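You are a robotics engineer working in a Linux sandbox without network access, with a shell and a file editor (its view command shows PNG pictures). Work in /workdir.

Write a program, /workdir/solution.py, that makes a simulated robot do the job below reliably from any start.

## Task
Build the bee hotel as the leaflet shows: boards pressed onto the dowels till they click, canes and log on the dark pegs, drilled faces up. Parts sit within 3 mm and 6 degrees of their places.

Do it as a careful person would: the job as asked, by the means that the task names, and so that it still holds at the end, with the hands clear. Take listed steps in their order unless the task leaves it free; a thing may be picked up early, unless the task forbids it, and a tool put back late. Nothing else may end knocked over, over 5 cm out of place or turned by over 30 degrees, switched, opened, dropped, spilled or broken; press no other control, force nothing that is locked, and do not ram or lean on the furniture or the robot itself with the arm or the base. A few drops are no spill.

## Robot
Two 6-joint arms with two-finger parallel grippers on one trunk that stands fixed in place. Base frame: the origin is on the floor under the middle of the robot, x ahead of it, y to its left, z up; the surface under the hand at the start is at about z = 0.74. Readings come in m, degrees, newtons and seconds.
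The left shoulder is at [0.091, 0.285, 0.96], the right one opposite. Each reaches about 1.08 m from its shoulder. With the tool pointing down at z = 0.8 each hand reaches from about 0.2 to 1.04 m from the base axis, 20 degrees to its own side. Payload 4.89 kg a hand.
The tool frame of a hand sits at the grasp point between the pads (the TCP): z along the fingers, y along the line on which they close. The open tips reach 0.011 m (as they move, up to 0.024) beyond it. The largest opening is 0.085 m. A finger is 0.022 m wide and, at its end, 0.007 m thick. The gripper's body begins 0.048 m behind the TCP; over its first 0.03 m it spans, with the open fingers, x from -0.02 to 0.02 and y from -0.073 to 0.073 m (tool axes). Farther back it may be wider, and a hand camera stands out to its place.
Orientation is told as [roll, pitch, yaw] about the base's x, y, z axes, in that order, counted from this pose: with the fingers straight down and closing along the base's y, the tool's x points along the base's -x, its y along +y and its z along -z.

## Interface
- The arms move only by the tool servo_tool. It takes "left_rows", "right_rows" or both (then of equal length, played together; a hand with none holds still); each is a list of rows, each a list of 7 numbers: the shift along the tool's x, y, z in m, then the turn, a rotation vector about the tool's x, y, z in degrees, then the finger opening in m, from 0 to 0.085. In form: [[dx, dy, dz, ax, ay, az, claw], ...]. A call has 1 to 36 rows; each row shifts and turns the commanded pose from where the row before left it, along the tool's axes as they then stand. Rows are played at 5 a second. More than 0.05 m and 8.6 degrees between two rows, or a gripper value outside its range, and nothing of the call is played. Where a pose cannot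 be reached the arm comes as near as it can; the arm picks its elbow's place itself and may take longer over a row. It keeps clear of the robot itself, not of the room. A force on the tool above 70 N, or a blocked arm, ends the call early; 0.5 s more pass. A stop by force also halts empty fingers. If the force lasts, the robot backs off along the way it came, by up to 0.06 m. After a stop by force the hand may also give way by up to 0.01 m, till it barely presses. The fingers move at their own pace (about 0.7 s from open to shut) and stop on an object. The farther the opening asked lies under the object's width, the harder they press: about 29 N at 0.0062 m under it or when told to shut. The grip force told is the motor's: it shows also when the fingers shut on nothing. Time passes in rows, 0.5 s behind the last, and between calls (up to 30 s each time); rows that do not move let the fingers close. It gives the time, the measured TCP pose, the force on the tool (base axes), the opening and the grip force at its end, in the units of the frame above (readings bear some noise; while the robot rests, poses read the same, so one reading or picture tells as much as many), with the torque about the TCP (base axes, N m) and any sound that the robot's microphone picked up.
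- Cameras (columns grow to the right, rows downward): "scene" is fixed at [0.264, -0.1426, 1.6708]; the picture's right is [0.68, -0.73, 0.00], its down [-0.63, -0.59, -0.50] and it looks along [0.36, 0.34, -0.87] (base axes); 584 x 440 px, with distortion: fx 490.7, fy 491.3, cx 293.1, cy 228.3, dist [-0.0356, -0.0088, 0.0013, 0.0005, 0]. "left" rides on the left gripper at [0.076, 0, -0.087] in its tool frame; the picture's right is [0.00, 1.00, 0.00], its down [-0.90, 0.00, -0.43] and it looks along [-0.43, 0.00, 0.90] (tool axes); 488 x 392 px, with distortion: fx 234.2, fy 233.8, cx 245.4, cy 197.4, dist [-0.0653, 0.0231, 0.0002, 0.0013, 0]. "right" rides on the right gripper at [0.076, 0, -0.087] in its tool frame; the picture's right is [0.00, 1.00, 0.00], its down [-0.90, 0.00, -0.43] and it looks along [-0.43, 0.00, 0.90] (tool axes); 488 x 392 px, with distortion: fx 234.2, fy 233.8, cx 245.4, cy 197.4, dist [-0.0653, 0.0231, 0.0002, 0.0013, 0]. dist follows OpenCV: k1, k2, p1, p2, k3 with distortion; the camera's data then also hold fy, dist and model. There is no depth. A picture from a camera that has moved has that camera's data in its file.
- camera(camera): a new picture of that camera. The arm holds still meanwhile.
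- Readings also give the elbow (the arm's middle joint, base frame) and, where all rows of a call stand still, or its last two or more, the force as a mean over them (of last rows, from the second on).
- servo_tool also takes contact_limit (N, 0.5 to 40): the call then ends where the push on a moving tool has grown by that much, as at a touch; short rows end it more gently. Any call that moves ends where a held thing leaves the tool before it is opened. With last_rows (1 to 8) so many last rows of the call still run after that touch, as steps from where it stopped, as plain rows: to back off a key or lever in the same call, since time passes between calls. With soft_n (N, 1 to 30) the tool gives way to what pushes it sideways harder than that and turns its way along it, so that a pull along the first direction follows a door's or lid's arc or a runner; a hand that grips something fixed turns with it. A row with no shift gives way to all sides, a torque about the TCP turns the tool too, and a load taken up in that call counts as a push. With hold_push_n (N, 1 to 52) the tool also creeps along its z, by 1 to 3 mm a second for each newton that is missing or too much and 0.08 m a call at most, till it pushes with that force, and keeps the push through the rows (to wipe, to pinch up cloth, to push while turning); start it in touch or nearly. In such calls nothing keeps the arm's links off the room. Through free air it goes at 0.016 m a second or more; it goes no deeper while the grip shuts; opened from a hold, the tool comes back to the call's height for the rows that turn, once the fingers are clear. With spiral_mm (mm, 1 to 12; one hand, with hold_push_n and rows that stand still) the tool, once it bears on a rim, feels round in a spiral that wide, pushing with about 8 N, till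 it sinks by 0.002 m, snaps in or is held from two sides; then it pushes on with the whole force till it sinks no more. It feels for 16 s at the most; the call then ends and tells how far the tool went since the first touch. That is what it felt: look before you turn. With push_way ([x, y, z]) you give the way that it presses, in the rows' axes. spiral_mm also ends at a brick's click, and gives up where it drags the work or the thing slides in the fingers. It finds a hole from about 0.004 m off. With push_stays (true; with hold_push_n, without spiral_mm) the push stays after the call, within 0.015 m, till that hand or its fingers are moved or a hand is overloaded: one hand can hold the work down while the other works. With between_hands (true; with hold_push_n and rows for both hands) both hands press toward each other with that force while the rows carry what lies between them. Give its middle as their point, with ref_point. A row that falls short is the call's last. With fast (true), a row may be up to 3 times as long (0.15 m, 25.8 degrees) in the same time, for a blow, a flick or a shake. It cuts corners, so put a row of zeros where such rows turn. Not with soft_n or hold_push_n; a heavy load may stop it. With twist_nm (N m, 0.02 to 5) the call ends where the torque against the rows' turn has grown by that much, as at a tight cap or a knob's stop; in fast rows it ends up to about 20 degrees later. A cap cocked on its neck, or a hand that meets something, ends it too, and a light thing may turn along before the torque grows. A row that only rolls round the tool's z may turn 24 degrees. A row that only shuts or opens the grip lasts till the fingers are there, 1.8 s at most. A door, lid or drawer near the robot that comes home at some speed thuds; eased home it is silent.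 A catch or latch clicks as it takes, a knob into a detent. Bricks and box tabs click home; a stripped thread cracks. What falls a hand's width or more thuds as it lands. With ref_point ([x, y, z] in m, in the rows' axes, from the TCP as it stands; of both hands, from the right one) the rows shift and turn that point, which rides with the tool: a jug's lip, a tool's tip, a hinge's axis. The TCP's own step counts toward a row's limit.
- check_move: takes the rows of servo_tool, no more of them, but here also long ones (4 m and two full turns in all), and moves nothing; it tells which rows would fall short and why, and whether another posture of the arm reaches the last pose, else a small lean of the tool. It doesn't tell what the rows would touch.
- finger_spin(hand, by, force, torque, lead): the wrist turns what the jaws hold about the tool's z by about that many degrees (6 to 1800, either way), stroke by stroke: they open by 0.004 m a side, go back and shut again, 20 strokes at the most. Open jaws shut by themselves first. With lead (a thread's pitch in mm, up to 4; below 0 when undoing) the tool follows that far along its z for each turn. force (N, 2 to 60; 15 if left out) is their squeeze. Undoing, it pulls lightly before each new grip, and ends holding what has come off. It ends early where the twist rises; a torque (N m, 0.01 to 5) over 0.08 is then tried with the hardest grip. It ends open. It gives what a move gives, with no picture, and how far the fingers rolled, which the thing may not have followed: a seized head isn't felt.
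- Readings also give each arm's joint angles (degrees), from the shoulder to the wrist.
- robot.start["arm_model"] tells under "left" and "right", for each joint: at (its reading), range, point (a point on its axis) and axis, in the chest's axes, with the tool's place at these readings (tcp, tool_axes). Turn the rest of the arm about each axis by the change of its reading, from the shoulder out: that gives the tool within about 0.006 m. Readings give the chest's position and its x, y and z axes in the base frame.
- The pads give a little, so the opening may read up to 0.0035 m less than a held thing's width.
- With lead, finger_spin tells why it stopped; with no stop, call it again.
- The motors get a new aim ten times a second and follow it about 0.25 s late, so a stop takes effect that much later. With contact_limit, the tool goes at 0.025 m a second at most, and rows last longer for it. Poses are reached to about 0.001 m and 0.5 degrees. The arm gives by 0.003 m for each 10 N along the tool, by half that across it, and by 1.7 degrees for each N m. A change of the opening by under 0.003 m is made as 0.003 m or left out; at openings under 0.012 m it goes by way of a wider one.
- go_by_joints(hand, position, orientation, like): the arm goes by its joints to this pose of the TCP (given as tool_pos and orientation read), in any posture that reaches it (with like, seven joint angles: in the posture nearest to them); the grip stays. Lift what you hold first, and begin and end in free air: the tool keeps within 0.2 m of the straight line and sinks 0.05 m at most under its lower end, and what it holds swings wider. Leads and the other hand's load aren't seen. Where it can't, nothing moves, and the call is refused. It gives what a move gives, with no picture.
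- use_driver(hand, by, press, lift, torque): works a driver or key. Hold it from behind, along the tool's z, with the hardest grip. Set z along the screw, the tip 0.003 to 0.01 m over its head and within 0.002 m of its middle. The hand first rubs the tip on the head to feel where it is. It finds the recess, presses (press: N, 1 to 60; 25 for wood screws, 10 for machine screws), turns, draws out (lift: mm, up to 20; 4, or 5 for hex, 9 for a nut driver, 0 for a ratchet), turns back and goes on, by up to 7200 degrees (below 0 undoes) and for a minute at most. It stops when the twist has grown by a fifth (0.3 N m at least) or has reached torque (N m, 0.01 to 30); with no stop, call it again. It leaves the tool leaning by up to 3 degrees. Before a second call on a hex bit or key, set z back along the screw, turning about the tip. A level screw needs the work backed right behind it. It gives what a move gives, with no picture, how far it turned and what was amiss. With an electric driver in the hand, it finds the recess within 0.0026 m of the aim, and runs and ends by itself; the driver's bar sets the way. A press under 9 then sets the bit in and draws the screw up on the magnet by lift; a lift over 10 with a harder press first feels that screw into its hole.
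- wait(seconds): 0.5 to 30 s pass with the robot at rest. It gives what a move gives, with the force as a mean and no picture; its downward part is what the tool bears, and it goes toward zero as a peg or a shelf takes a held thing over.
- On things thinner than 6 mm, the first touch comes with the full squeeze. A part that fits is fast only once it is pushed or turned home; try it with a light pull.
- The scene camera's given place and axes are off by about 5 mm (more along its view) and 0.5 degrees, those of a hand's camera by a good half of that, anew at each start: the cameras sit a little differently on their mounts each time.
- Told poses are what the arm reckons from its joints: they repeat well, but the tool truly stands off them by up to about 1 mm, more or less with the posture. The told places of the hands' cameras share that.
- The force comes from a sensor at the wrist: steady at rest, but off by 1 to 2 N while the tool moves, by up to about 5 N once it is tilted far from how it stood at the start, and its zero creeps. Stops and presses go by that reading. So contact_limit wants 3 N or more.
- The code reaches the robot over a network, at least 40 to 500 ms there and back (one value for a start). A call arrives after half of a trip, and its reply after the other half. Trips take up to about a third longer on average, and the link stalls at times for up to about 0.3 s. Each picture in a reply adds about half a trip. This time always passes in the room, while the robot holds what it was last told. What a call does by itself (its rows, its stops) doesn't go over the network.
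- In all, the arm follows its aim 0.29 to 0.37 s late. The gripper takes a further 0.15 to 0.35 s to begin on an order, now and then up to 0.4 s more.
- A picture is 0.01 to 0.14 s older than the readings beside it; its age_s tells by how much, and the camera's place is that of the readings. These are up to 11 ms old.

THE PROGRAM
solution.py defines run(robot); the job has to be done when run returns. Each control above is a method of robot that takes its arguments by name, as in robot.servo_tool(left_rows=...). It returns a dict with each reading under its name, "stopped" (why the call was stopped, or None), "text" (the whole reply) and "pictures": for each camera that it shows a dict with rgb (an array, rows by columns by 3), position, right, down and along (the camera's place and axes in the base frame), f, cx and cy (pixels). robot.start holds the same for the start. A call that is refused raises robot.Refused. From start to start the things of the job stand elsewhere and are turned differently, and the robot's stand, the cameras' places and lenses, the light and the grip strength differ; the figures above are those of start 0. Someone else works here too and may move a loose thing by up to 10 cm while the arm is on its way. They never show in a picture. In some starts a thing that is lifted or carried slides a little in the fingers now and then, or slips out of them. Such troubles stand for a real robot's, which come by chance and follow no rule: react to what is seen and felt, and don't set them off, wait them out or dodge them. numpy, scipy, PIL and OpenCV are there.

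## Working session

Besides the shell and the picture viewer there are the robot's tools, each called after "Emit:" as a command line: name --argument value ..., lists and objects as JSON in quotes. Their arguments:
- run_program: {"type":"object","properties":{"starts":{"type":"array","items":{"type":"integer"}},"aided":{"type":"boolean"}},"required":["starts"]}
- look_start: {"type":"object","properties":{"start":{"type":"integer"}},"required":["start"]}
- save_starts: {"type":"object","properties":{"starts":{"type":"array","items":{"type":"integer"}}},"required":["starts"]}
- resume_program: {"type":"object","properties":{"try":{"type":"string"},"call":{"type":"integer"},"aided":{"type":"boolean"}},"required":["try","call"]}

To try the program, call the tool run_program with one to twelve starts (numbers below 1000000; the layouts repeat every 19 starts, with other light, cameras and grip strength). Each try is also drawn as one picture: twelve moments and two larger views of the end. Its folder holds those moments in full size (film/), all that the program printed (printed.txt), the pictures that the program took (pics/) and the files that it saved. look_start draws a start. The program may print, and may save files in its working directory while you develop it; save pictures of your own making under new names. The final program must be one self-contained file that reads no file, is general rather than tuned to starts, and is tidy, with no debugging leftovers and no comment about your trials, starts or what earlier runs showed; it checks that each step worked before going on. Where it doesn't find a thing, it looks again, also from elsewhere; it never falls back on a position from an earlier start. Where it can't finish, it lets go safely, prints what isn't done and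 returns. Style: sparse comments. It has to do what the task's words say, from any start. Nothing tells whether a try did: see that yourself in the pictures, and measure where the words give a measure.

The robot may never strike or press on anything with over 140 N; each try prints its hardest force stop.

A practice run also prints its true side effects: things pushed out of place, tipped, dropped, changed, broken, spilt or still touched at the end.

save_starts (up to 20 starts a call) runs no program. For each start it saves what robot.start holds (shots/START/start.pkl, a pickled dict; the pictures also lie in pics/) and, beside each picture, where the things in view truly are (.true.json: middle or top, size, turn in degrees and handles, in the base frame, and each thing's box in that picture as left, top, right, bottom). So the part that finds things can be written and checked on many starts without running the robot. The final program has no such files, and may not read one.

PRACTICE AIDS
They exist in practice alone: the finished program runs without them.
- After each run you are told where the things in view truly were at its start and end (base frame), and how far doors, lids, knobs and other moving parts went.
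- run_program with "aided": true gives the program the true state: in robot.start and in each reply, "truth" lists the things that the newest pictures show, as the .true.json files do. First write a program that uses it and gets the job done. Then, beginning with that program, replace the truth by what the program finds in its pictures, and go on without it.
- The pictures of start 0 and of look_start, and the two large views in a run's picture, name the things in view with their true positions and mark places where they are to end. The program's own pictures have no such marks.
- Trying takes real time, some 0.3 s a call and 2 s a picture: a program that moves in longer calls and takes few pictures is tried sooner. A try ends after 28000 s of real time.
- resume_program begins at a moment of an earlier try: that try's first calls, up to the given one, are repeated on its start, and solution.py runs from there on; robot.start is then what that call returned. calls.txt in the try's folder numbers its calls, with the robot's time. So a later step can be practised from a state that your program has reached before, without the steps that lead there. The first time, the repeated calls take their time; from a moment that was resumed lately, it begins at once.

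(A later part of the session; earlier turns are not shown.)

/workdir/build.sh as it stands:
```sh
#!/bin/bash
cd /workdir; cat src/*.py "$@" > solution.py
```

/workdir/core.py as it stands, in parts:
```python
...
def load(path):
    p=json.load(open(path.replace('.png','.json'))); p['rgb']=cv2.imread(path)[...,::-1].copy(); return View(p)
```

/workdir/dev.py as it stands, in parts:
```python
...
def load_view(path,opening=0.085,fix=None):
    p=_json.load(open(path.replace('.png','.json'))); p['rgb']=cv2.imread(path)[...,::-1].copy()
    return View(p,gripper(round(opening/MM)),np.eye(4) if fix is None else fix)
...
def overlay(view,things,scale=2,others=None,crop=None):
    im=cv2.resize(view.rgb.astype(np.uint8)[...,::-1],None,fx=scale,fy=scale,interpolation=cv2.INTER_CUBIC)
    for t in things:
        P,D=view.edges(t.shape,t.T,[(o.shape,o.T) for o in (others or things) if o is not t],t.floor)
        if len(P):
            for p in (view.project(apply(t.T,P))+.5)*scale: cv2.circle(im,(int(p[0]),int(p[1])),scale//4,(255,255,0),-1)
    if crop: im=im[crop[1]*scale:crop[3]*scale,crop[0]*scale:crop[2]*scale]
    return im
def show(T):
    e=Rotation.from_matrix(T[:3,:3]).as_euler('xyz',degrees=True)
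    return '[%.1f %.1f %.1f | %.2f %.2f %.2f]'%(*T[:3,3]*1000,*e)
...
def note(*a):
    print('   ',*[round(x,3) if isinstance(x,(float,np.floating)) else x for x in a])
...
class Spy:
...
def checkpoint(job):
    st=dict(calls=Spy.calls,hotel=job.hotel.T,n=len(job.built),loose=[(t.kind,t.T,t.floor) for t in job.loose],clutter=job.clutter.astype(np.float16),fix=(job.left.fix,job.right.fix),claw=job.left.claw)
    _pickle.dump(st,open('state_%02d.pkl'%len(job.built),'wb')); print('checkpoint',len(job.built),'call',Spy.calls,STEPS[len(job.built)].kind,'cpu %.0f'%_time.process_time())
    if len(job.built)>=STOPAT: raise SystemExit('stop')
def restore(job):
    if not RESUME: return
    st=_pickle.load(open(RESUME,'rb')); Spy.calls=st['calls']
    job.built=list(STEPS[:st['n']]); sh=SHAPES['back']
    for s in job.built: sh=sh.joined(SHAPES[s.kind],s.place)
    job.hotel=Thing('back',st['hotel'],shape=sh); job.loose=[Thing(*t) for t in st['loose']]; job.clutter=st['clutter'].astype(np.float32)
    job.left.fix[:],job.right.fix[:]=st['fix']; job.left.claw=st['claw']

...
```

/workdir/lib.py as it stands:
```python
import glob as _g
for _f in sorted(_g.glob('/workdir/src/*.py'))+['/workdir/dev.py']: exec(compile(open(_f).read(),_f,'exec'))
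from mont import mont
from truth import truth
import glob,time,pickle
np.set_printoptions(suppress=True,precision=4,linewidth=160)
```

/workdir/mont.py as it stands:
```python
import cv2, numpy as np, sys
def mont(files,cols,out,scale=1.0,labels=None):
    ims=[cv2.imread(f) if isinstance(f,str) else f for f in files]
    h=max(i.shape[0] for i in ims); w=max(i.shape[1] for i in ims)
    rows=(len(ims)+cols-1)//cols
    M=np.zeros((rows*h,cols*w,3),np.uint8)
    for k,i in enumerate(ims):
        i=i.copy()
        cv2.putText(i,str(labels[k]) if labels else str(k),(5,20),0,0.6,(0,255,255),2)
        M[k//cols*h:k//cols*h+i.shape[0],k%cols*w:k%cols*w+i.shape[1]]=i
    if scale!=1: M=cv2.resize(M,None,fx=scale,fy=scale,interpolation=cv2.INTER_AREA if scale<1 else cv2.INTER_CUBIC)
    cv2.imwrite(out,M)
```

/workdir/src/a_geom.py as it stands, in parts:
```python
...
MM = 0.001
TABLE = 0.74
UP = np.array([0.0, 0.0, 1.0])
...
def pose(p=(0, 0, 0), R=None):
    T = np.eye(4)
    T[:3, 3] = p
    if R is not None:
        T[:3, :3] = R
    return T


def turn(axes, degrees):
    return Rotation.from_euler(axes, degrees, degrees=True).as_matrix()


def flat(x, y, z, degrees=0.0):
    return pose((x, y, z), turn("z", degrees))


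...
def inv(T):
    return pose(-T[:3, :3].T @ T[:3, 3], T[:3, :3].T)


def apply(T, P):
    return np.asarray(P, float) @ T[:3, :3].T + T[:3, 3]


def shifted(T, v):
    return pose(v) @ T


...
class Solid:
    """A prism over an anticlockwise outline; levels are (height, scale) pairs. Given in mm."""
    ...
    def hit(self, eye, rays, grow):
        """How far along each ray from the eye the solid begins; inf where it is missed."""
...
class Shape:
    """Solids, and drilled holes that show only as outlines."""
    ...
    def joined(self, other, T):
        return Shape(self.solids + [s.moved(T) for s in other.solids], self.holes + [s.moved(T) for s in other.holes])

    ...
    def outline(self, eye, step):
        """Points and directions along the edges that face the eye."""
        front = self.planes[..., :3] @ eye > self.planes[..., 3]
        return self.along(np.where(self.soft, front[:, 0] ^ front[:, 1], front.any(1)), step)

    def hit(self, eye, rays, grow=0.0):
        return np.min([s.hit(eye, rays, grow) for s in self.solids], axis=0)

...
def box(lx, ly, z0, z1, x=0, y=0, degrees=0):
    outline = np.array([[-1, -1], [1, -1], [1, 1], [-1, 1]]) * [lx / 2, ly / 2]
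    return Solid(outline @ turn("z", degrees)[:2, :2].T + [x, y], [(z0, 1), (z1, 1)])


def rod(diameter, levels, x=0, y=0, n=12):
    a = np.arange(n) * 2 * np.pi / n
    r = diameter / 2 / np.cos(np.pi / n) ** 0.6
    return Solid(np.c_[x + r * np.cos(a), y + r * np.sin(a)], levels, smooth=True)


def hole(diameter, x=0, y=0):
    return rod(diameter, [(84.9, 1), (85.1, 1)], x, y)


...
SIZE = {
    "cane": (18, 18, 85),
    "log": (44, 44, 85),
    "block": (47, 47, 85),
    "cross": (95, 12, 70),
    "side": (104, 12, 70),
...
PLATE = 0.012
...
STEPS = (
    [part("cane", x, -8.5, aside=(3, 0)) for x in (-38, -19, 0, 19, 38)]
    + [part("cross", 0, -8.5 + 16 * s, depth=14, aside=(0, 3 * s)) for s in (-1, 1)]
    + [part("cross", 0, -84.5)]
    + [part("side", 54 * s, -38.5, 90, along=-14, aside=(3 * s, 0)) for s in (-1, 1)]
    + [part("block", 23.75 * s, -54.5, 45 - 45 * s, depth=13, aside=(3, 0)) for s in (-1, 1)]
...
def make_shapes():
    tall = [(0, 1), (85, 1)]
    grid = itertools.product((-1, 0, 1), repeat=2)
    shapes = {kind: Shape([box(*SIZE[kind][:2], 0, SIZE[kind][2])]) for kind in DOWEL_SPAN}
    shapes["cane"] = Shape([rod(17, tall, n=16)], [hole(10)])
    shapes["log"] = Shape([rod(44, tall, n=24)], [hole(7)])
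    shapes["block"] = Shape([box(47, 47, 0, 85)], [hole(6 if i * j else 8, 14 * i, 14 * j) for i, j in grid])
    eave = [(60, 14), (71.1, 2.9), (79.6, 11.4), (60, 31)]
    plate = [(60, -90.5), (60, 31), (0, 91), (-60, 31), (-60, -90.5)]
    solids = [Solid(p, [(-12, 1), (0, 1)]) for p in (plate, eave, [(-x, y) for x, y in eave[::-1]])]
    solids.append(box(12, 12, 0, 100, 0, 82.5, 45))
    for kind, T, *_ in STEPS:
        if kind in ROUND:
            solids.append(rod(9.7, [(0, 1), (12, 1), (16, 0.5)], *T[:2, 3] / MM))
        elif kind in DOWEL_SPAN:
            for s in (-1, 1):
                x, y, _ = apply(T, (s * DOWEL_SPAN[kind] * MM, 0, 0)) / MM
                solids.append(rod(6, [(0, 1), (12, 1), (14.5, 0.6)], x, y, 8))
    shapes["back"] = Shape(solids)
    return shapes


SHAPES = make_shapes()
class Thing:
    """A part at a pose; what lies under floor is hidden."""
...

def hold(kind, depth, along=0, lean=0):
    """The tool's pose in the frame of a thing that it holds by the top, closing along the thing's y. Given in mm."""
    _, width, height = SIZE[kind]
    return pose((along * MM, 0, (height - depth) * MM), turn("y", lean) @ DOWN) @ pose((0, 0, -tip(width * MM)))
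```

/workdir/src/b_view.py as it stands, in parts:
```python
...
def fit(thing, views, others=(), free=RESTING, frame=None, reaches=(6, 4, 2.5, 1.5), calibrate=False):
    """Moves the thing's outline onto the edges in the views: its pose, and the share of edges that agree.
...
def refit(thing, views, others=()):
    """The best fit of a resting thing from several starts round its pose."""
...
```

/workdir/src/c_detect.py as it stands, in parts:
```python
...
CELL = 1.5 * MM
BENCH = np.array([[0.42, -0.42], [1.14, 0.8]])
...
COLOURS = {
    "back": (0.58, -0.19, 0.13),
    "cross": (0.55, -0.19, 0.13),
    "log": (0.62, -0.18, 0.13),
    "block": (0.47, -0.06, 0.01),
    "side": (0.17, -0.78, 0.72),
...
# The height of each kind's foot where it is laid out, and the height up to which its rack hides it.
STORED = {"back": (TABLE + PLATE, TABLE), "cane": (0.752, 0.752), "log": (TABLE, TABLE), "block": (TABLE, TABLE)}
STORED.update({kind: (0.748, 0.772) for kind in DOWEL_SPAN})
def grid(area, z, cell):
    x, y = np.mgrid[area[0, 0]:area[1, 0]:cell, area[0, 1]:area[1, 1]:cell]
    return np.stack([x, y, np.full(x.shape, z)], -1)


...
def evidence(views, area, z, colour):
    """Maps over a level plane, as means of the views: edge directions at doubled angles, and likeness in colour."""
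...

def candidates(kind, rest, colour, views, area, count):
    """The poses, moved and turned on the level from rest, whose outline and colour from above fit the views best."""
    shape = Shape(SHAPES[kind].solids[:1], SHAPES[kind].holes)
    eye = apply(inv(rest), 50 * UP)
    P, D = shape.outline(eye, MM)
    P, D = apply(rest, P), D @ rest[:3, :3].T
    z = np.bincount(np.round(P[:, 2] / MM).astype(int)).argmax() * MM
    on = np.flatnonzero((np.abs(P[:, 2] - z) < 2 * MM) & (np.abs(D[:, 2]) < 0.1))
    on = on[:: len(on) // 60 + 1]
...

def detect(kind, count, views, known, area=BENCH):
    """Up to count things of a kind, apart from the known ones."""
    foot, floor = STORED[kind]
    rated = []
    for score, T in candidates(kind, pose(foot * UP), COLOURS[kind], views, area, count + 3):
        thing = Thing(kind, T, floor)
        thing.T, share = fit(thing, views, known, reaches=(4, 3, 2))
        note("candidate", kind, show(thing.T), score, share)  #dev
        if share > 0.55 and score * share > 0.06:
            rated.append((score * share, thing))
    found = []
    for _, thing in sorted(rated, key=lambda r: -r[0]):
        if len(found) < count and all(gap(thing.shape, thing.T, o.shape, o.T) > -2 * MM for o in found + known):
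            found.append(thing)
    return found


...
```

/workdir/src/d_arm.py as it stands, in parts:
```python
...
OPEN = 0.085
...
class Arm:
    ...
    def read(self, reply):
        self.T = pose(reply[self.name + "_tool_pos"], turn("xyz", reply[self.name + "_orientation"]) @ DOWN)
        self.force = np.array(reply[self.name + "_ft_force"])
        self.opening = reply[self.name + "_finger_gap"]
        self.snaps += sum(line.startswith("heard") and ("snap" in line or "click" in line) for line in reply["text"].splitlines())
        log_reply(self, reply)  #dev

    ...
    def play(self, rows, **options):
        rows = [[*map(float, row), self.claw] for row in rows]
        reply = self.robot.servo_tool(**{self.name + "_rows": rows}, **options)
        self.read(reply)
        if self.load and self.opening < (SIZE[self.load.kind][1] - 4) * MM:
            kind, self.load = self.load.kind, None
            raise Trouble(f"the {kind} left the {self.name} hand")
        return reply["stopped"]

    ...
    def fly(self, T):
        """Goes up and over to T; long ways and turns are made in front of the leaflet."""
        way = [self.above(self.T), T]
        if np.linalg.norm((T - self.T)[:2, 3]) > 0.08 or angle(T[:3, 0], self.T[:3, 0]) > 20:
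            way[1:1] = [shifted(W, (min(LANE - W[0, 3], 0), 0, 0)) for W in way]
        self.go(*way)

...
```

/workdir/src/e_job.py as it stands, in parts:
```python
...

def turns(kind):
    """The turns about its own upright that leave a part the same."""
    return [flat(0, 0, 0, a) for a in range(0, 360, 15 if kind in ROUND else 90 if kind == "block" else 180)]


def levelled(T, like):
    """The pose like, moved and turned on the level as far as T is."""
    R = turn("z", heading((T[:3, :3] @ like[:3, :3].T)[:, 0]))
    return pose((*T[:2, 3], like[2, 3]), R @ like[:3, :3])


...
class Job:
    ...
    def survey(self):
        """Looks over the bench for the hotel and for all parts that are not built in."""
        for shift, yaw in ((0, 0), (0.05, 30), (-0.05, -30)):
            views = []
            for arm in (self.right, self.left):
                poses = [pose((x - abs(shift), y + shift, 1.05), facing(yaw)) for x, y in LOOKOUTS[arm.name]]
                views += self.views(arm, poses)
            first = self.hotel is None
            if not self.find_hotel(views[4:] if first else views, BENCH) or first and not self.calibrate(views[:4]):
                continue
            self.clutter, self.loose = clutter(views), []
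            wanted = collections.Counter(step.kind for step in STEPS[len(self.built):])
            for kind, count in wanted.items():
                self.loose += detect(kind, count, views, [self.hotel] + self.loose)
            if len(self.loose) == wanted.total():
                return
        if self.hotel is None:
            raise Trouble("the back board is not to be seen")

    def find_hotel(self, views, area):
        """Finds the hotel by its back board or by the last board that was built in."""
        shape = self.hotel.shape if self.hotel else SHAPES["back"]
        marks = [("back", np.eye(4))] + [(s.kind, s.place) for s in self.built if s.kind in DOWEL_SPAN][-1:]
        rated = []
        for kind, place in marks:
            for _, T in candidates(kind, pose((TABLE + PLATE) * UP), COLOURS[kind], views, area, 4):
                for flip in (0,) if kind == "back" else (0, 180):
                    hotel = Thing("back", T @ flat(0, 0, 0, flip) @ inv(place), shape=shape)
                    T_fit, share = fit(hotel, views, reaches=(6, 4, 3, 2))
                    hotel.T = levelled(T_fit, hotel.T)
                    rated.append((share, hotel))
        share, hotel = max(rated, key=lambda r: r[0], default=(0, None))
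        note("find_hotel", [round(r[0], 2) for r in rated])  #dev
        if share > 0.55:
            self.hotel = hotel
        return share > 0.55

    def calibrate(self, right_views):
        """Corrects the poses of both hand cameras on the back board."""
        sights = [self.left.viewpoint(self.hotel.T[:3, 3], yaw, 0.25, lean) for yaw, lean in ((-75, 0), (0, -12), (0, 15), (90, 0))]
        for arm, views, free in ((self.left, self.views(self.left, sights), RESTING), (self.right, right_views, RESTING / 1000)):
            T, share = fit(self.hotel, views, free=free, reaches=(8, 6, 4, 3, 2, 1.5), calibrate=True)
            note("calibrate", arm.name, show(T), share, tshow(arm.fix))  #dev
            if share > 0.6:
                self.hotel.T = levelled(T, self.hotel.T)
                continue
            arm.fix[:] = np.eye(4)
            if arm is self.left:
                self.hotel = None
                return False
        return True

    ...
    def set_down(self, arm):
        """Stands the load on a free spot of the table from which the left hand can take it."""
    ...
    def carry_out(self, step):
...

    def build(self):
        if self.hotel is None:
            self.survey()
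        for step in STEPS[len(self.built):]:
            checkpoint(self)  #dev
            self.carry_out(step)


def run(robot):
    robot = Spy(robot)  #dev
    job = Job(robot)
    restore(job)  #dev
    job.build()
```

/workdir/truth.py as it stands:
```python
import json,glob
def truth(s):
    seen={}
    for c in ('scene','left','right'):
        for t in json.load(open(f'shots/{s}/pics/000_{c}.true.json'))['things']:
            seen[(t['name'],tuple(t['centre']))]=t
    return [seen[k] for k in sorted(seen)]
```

View /workdir/runs/018_start0/film.png

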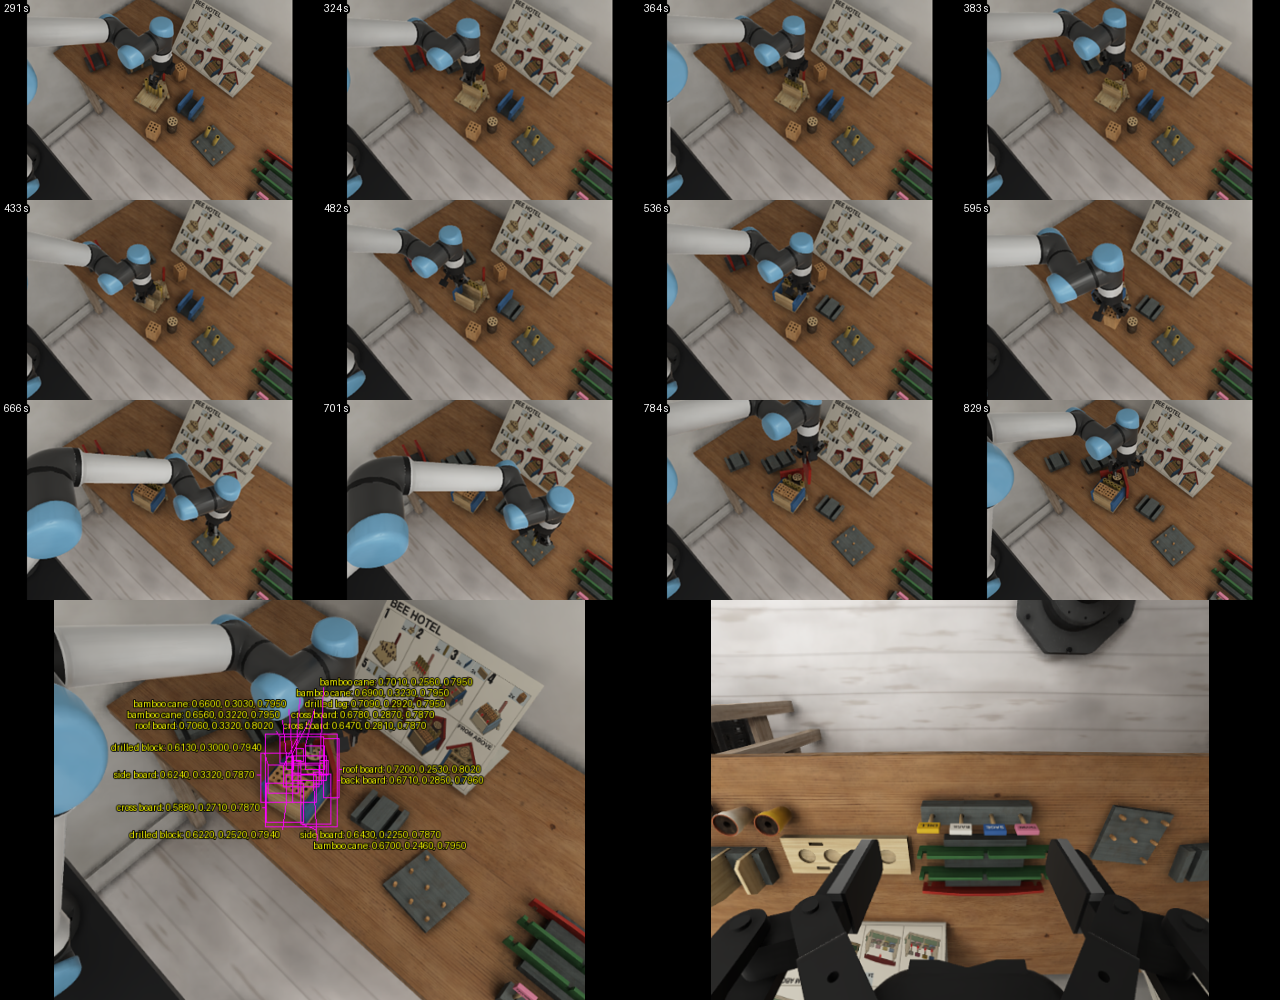

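```bash
cd /workdir && awk 'NR>=255 && NR<=281 {printf "%s %.1f %s | ", $1, $2-p, substr($4,1,3)} {p=$2}' runs/018_start0/calls.txt; echo; grep -vE "stopped in row|hotel \[|gripped" runs/018_start0/printed.txt | cut -c1-170 | sed -n '89,100p'; ls runs/018_start0/pics | grep png | tr '\n' ' '; cat > t13.py <<'E'
from lib import *
st=pickle.load(open('runs/018_start0/state_12.pkl','rb'))
fs=sorted(glob.glob('runs/018_start0/pics/*_left.png'))
k=7*5
print(fs[k])
v=load_view(fs[k],0.062,st['fix'][0]); v2=load_view(fs[k+1],0.044,st['fix'][0])
t=[Thing(*x) for x in st['loose'] if x[0]=='log'][0]
for D in (44,43.5,43,42.5,42):
  for d in (7,6,8):
    t.shape=Shape([rod(D,[(0,1),(85,1)],n=24)],[hole(d)])
    T,s=refit(t,[v]); print(D,d,show(T),round(s,2),end=' | ')
  print()
t.T=T
mont([overlay(v,[t],4,crop=(180,120,310,270)),overlay(v2,[],4,crop=(180,160,310,310))],2,'tmp/m.png')
E
python3 t13.py
```

```text
255 2.7 ser | 256 0.1 cam | 257 1.2 ser | 258 4.1 ser | 259 1.9 ser | 260 1.6 ser | 261 1.9 ser | 262 0.1 cam | 263 2.3 ser | 264 0.1 cam | 265 2.1 ser | 266 4.7 ser | 267 0.4 cam | 268 1.2 ser | 269 1.1 ser | 270 1.4 ser | 271 6.1 ser | 272 1.7 ser | 273 1.8 ser | 274 1.6 ser | 275 1.1 ser | 276 2.3 ser | 277 2.0 ser | 278 1.7 ser | 279 1.7 ser | 280 0.1 cam | 281 3.7 ser | 
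    felt True 0.001 [-0.3 -0.3  1.2]
    seated [-0.25 0.84 0.62 | 0.25 -0.38 -0.00] 0.898 1.163 true [-0.4 -0.3  0.5] tilt 0
checkpoint 14 call 375 cane cpu 13
    pick left cane [657.4 -83.9 752.2 | -0.04 0.01 -0.00] 0.974 [0.47 1.71 0.12 | -0.00 0.01 0.00]
    load [0.42 -1.15 -0.14 | -0.75 0.03 0.00] 0.962 [0.84 -1.22 -1.20 | -0.81 0.33 0.00] 0.963  true [ 0.8 -1.3  0.1] tilt 0
    load [-0.34 -0.55 0.63 | -0.36 0.25 0.00] 0.956 [-0.82 -0.52 1.95 | -0.30 -0.18 0.00] 0.942  true [-0.7 -0.1  0.6] tilt 0
    load [-0.18 -0.64 0.62 | -0.39 0.14 0.00] 0.93 [-2.25 -0.51 6.13 | -0.42 0.58 0.00] 0.706  true [-0.9  0.7  0.2] tilt 0
    aligned [0.18 0.28 0.50 | -0.10 0.08 0.19] free 0.001
    felt False 1.097 [-0.2 -0.7  0.9]
    seated [0.29 0.63 0.61 | 0.18 0.36 -0.00] 0.853 1.119 true [ 1.  -0.3  0.5] tilt 0
checkpoint 15 call 395 roof cpu 14
    pick left roof [577.4 649.9 747.6 | -0.03 0.02 72.06] 0.946 [0.15 -0.10 -0.23 | -0.00 0.02 -0.57]
183_left.png 185_left.png 192_left.png 194_left.png 197_left.png 209_left.png 212_left.png 218_left.png 220_left.png 224_left.png 236_left.png 238_left.png 244_left.png 246_left.png 250_left.png 265_left.png 267_left.png 274_left.png 276_left.png 279_left.png 293_left.png 295_left.png 301_left.png 303_left.png 307_left.png 321_left.png 323_left.png 329_left.png 331_left.png 334_left.png 348_left.png 350_left.png 352_left.png 359_left.png 361_left.png 364_left.png 376_left.png 378_left.png 385_left.png 387_left.png 390_left.png 398_left.png 400_left.png 407_left.png 409_left.png 412_left.png 420_left.png 422_left.png 429_left.png 431_left.png 434_left.png 441_left.png 443_left.png 449_left.png 452_left.png 455_left.png 466_left.png 468_left.png 474_left.png 477_left.png 480_left.png 495_left.png runs/018_start0/pics/364_left.png
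44 7 [590.6 94.7 739.5 | -0.02 0.00 0.00] 0.72 | 44 6 [590.6 94.7 739.5 | -0.02 0.00 0.00] 0.67 | 44 8 [590.6 94.8 739.5 | -0.02 0.00 0.00] 0.71 | 
43.5 7 [590.8 94.9 739.5 | -0.03 0.00 0.00] 0.74 | 43.5 6 [590.8 94.8 739.5 | -0.03 0.00 0.00] 0.72 | 43.5 8 [590.8 94.8 739.5 | -0.03 0.00 0.00] 0.72 | 
43 7 [591.0 94.8 739.5 | -0.03 0.00 0.00] 0.67 | 43 6 [591.0 94.8 739.5 | -0.03 0.00 0.00] 0.68 | 43 8 [591.0 94.9 739.5 | -0.03 0.00 0.00] 0.66 | 
42.5 7 [591.3 95.0 739.5 | -0.03 -0.00 0.00] 0.73 | 42.5 6 [591.3 94.8 739.5 | -0.03 0.00 0.00] 0.74 | 42.5 8 [591.3 95.1 739.5 | -0.03 -0.00 0.00] 0.72 | 
42 7 [591.6 94.9 739.5 | -0.03 0.00 0.00] 0.69 | 42 6 [591.6 94.8 739.5 | -0.03 0.00 0.00] 0.71 | 42 8 [591.6 95.1 739.5 | -0.03 0.00 0.00] 0.68 | 
```

View /workdir/tmp/m.png

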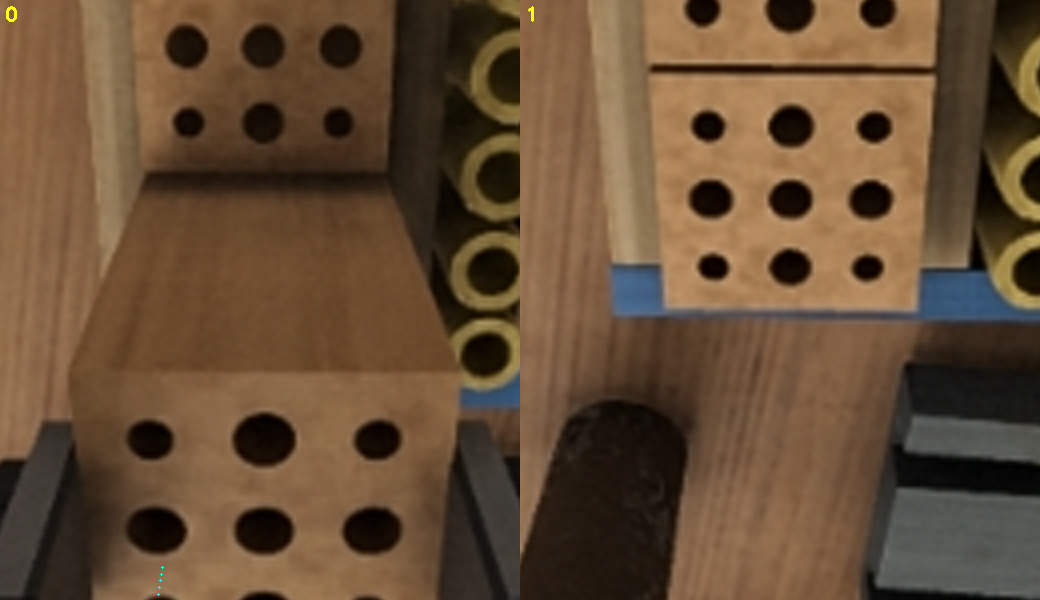

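```bash
cd /workdir && cat > t13.py <<'E'
from lib import *
st=pickle.load(open('runs/018_start0/state_12.pkl','rb'))
d='runs/018_start0/pics/%d_left.png'
v=load_view(d%378,0.062,st['fix'][0]); v2=load_view(d%385,0.044,st['fix'][0])
t=[Thing(*x) for x in st['loose'] if x[0]=='log'][0]
for D in (44,43,42.5,42,41):
  for dd in (7,6,8):
    t.shape=Shape([rod(D,[(0,1),(85,1)],n=24)],[hole(dd)])
    T,s=refit(t,[v]); print(D,dd,np.round(T[:3,3]*1e3,1),round(s,2),end=' | ')
  print()
t.shape=SHAPES['log']; t.T=refit(t,[v])[0]
mont([overlay(v,[t],4,crop=(180,60,310,210)),overlay(v2,[Thing('log',v2.tool@inv(hold('log',28)))],4,crop=(180,160,310,310))],2,'tmp/m.png')
E
python3 t13.py
```

```text
44 7 [592.7  94.3 738.6] 0.63 | 44 6 [592.7  94.3 738.5] 0.77 | 44 8 [592.7  94.2 738.5] 0.61 | 
43 7 [592.1  94.5 739.1] 0.95 | 43 6 [592.1  94.5 739.1] 0.96 | 43 8 [592.1  94.5 739.1] 0.86 | 
42.5 7 [591.8  94.6 739.7] 0.94 | 42.5 6 [591.8  94.6 739.7] 0.96 | 42.5 8 [591.8  94.6 739.7] 0.85 | 
42 7 [591.5  94.7 740.3] 0.9 | 42 6 [591.5  94.7 740.3] 0.94 | 42 8 [591.4  94.7 740.2] 0.84 | 
41 7 [591.   95.1 740.2] 0.55 | 41 6 [591.1  95.1 740.4] 0.58 | 41 8 [590.9  95.  740. ] 0.55 | 
```

View /workdir/tmp/m.png

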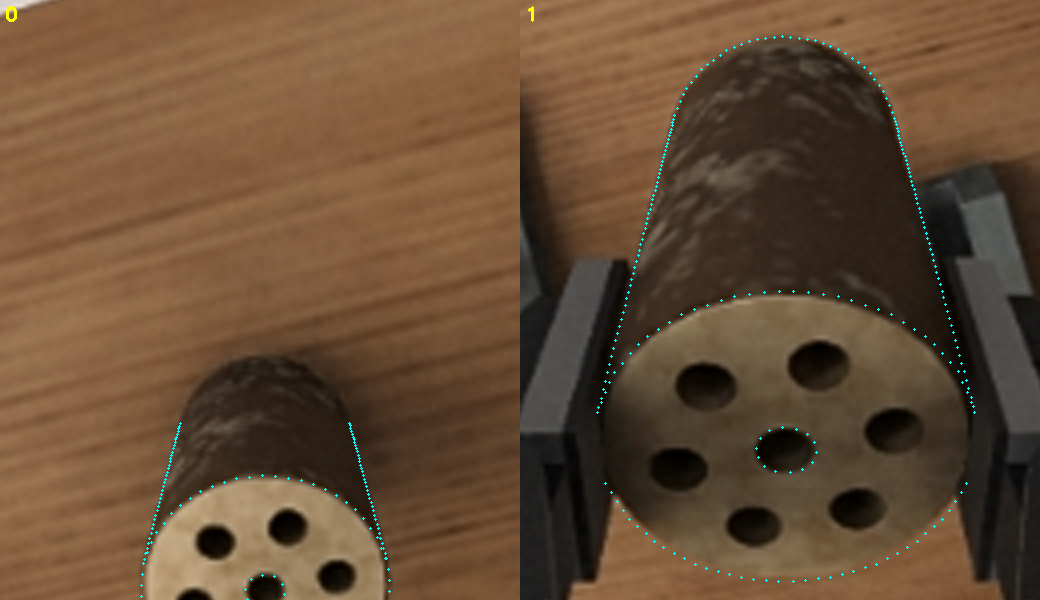

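```bash
cd /workdir && python3 - <<'E'
p='src/a_geom.py'; s=open(p).read()
s=s.replace('Shape([rod(44, tall, n=24)], [hole(7)])','Shape([rod(42.8, tall, n=24)], [hole(6.5)])')
s=s.replace('''    solids = [Solid(p, [(-12, 1), (0, 1)]) for p in (plate, eave, [(-x, y) for x, y in eave[::-1]])]
    solids.append(box(12, 12, 0, 100, 0, 82.5, 45))
''','''    solids = [box(12, 12, 0, 100, 0, 82.5, 45)]
    solids += [Solid(p, [(-12, 1), (0, 1)]) for p in (plate, eave, [(-x, y) for x, y in eave[::-1]])]
''')
open(p,'w').write(s)
p='src/c_detect.py'; s=open(p).read()
a=s.index('def candidates('); b=s.index('def detect(')
s=s[:a]+'''def candidates(thing, colour, views, area, count):
    """The poses, moved and turned on the level, whose outline from above fits the views best.

    The colour is that of the top of the thing's first solid.
    """
    shape, first = thing.shape, thing.shape.solids[0]
    rest = shifted(thing.T, -apply(thing.T, first.middle) * [1, 1, 0])
    eye = apply(inv(rest), 50 * UP)
    P, D = shape.outline(eye, MM)
    on = np.flatnonzero((shape.hit(eye, P - eye, -0.2 * MM) > 1) & (np.abs(D @ rest[2, :3]) < 0.1))
    on = on[:: len(on) // (60 if len(shape.solids) == 1 else 120) + 1]
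    P, D = apply(rest, P[on]), D[on] @ rest[:3, :3].T
    across, heights = 2 * np.arctan2(D[:, 0], -D[:, 1]), np.round(P[:, 2] / MM)
    levels = [(heights == z, evidence(views, area, z * MM, colour)) for z in set(heights) if np.mean(heights == z) > 0.1]
    z = apply(rest, first.corners)[:, 2].max()
    face = grid(np.array([[-1, -1], [1, 1]]) * first.radius, z - 3 * MM, CELL).reshape(-1, 3)
    face = face[np.isfinite(first.hit(eye, apply(inv(rest), face) - eye, -MM))]
    face = face[np.random.default_rng(0).permutation(len(face))[:40]]
    like = evidence(views, area, z, colour)[2]
    cells = np.flatnonzero(cv2.blur(like, (9, 9)) > 0.12)

    def around(image, cells, offsets):
        return image.take(cells[:, None] + np.round(offsets[:, :2] / CELL).astype(int) @ [image.shape[1], 1], mode="wrap")

    span = 360 if thing.kind == "back" else 360 // len(turns(thing.kind)) if thing.upright else 180
    best, angles = np.zeros_like(like), np.zeros_like(like)
    for degrees in np.arange(0, span, 2 if thing.kind == "back" else 4):
        R, double = turn("z", degrees), across + 2 * np.radians(degrees)
        filled = around(like, cells, face @ R.T).mean(1)
        good = np.argsort(filled)[-6000:]
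        at, edges = cells[good], 0
        for on, (cos, sin, _) in levels:
            edges += around(cos, at, P[on] @ R.T) @ np.cos(double[on]) + around(sin, at, P[on] @ R.T) @ np.sin(double[on])
        score = filled[good] * edges / sum(on.sum() for on, _ in levels)
        better = score > best.flat[at]
        best.flat[at[better]], angles.flat[at[better]] = score[better], degrees
    peaks = np.argwhere((best == cv2.dilate(best, np.ones((11, 11)))) & (best > 0.02))
    peaks = sorted(map(tuple, peaks), key=lambda p: -best[p])[:count]
    return [(float(best[p]), flat(*(area[0] + np.array(p) * CELL), 0, angles[p]) @ rest) for p in peaks]


'''+s[b:]
s=s.replace('candidates(kind, pose(foot * UP), COLOURS[kind], views, area, count + 3)','candidates(Thing(kind, pose(foot * UP)), COLOURS[kind], views, area, count + 3)')
s=s.replace('''    "back": (0.58, -0.19, 0.13),
''','')
s=s.replace('''STORED = {"back": (TABLE + PLATE, TABLE), "cane"''','''STORED = {"cane"''')
open(p,'w').write(s)

p='src/e_job.py'; s=open(p).read()
a=s.index('def turns('); b=s.index('def levelled(')
turns=s[a:b]; s=s[:a]+s[b:]
a=s.index('    def find_hotel('); b=s.index('    def calibrate(')
s=s[:a]+'''    def find_hotel(self, views, area):
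        """Finds the hotel by its red ridge post and its outline."""
        last = self.hotel or Thing("back", pose((TABLE + PLATE) * UP))
        poses = [T for _, T in candidates(last, COLOURS["roof"], views, area, 5)] + [last.T] * bool(self.hotel)
        fits = [fit(Thing("back", T, shape=last.shape), views, reaches=(6, 4, 3, 2)) for T in poses]
        note("find_hotel", [round(r[1], 2) for r in fits])  #dev
        T, share = max(fits, key=lambda f: f[1], default=(None, 0))
        if share > 0.55:
            self.hotel = Thing("back", levelled(T, last.T), shape=last.shape)
        return share > 0.55

'''+s[b:]
open(p,'w').write(s)
p='src/a_geom.py'; s=open(p).read()
s=s.replace('def hold(',turns+'def hold(')
open(p,'w').write(s)
E
cat > t12.py <<'E'
from lib import *
def hotel_shape(n):
    sh=SHAPES['back']
    for s in STEPS[:n]: sh=sh.joined(SHAPES[s.kind],s.place)
    return sh
def test(vs,n,tag):
    t0=time.time(); h=Thing('back',pose(0.752*UP),shape=hotel_shape(n))
    c=candidates(h,COLOURS['roof'],vs,BENCH,4)
    print(tag,'%.1fs'%(time.time()-t0),[(round(sc,2),round(fit(Thing('back',T,shape=h.shape),vs,reaches=(6,4,3,2))[1],2)) for sc,T in c],show(c[0][1]))
st=pickle.load(open('runs/016_start0/state_05.pkl','rb'))
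d='runs/017_start0/pics/'
fs=sorted(glob.glob(d+'*.png'))
for i in (2,12,22):
    vs=[load_view(f,0.085 if 'right' in f else 0.016,fix=st['fix'][int('right' in f)]) for f in fs[i:i+10]]
    test(vs,5,'5 canes'); test(vs[7:10],5,'  three')
for s in range(1,7):
    fs=sorted(glob.glob(f'runs/010_start{s}/pics/*_left.png'))[1:]
    test([load_view(f) for f in fs],0,s)
d='runs/018_start0/pics/%d_left.png'
for n,k in ((7,(236,)),(9,(293,)),(12,(376,)),(15,(441,)),(17,(495,))):
    test([load_view(d%i,fix=st['fix'][0]) for i in k],n,n)
E
python3 t12.py
```

```text
5 canes 7.1s [(0.29, 0.81), (0.09, 0.28), (0.07, 0.31), (0.07, 0.29)] [678.3 281.3 752.0 | 0.00 0.00 -78.00]
  three 2.6s [(0.31, 0.79), (0.1, 0.34), (0.07, 0.36), (0.07, 0.38)] [677.8 281.2 752.0 | 0.00 0.00 -80.00]
5 canes 6.2s [(0.28, 0.83), (0.08, 0.32), (0.07, 0.31), (0.07, 0.28)] [676.8 281.3 752.0 | 0.00 0.00 -78.00]
  three 2.8s [(0.27, 0.83), (0.09, 0.37), (0.07, 0.34), (0.06, 0.35)] [677.8 281.2 752.0 | 0.00 0.00 -80.00]
5 canes 6.3s [(0.3, 0.81), (0.11, 0.3), (0.1, 0.25), (0.09, 0.3)] [678.3 281.3 752.0 | 0.00 0.00 -78.00]
  three 2.5s [(0.28, 0.84), (0.06, 0.36), (0.05, 0.3), (0.05, 0.34)] [677.8 281.2 752.0 | 0.00 0.00 -80.00]
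1 3.9s [(0.25, 0.77), (0.08, 0.26), (0.07, 0.25), (0.06, 0.36)] [829.3 265.7 752.0 | 0.00 0.00 4.00]
2 3.9s [(0.2, 0.82), (0.09, 0.34), (0.08, 0.34), (0.07, 0.34)] [815.7 182.2 752.0 | 0.00 0.00 102.00]
3 4.1s [(0.17, 0.78), (0.09, 0.26), (0.07, 0.22), (0.06, 0.39)] [691.2 327.8 752.0 | 0.00 0.00 78.00]
4 4.5s [(0.25, 0.82), (0.07, 0.2), (0.07, 0.24), (0.07, 0.25)] [623.2 143.4 752.0 | 0.00 0.00 150.00]
5 4.3s [(0.17, 0.88), (0.09, 0.39), (0.08, 0.37), (0.06, 0.45)] [769.6 276.1 752.0 | 0.00 0.00 -88.00]
6 4.3s [(0.29, 0.79), (0.08, 0.32), (0.07, 0.32), (0.07, 0.33)] [609.5 196.1 752.0 | 0.00 0.00 -96.00]
7 0.8s [(0.25, 0.92), (0.09, 0.3), (0.08, 0.27), (0.07, 0.26)] [678.3 281.3 752.0 | 0.00 0.00 -78.00]
9 0.7s [(0.07, 0.3), (0.06, 0.42), (0.06, 0.34), (0.03, 0.3)] [631.7 275.8 752.0 | 0.00 0.00 -74.00]
12 0.8s [(0.32, 0.82), (0.06, 0.29)] [668.8 284.2 752.0 | 0.00 0.00 -80.00]
15 0.7s [(0.3, 0.87), (0.04, 0.22)] [668.8 284.2 752.0 | 0.00 0.00 -80.00]
17 1.0s [(0.41, 0.85), (0.12, 0.27), (0.11, 0.23), (0.11, 0.21)] [671.8 285.7 752.0 | 0.00 0.00 -80.00]
```

```bash
cd /workdir && python3 - <<'E'
p='src/e_job.py'; s=open(p).read()
a=s.index('    def build(self):')
s=s[:a]+'''    def build(self):
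        if self.hotel is None:
            self.survey()
        for step in STEPS[len(self.built):]:
            checkpoint(self)  #dev
            self.carry_out(step)

    def finish(self):
        """Stands down what is still held and takes the hands away."""
        for arm in (self.left, self.right):
            try:
                if arm.load:
                    self.set_down(arm)
                arm.fly(arm.rest)
            except Trouble as trouble:
                print(trouble)


def run(robot):
    robot = Spy(robot)  #dev
    job = Job(robot)
    restore(job)  #dev
    try:
        job.build()
    except (Trouble, robot.Refused) as trouble:
        print(f"Stopped: {trouble}. Not built in:", ", ".join(step.kind for step in STEPS[len(job.built):]))
    else:
        print("The bee hotel is built.")
    job.finish()
'''
s=s.replace('''            for arm in (self.right, self.left):
                poses =''','''            for arm in (self.right, self.left):
                arm.claw = arm.claw if arm.load else OPEN
                poses =''')
open(p,'w').write(s)
p='src/d_arm.py'; s=open(p).read()
s=s.replace('''        if self.load and self.opening < (SIZE[self.load.kind][1] - 4) * MM:''','''        if self.load and (self.opening < (SIZE[self.load.kind][1] - 4) * MM or "left the tool" in reply["text"]):''')
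open(p,'w').write(s)
E
echo "MAXTROUBLE=3" > tmp/mt.py; ./build.sh dev.py tmp/mt.py
```

```text
(no output)
```

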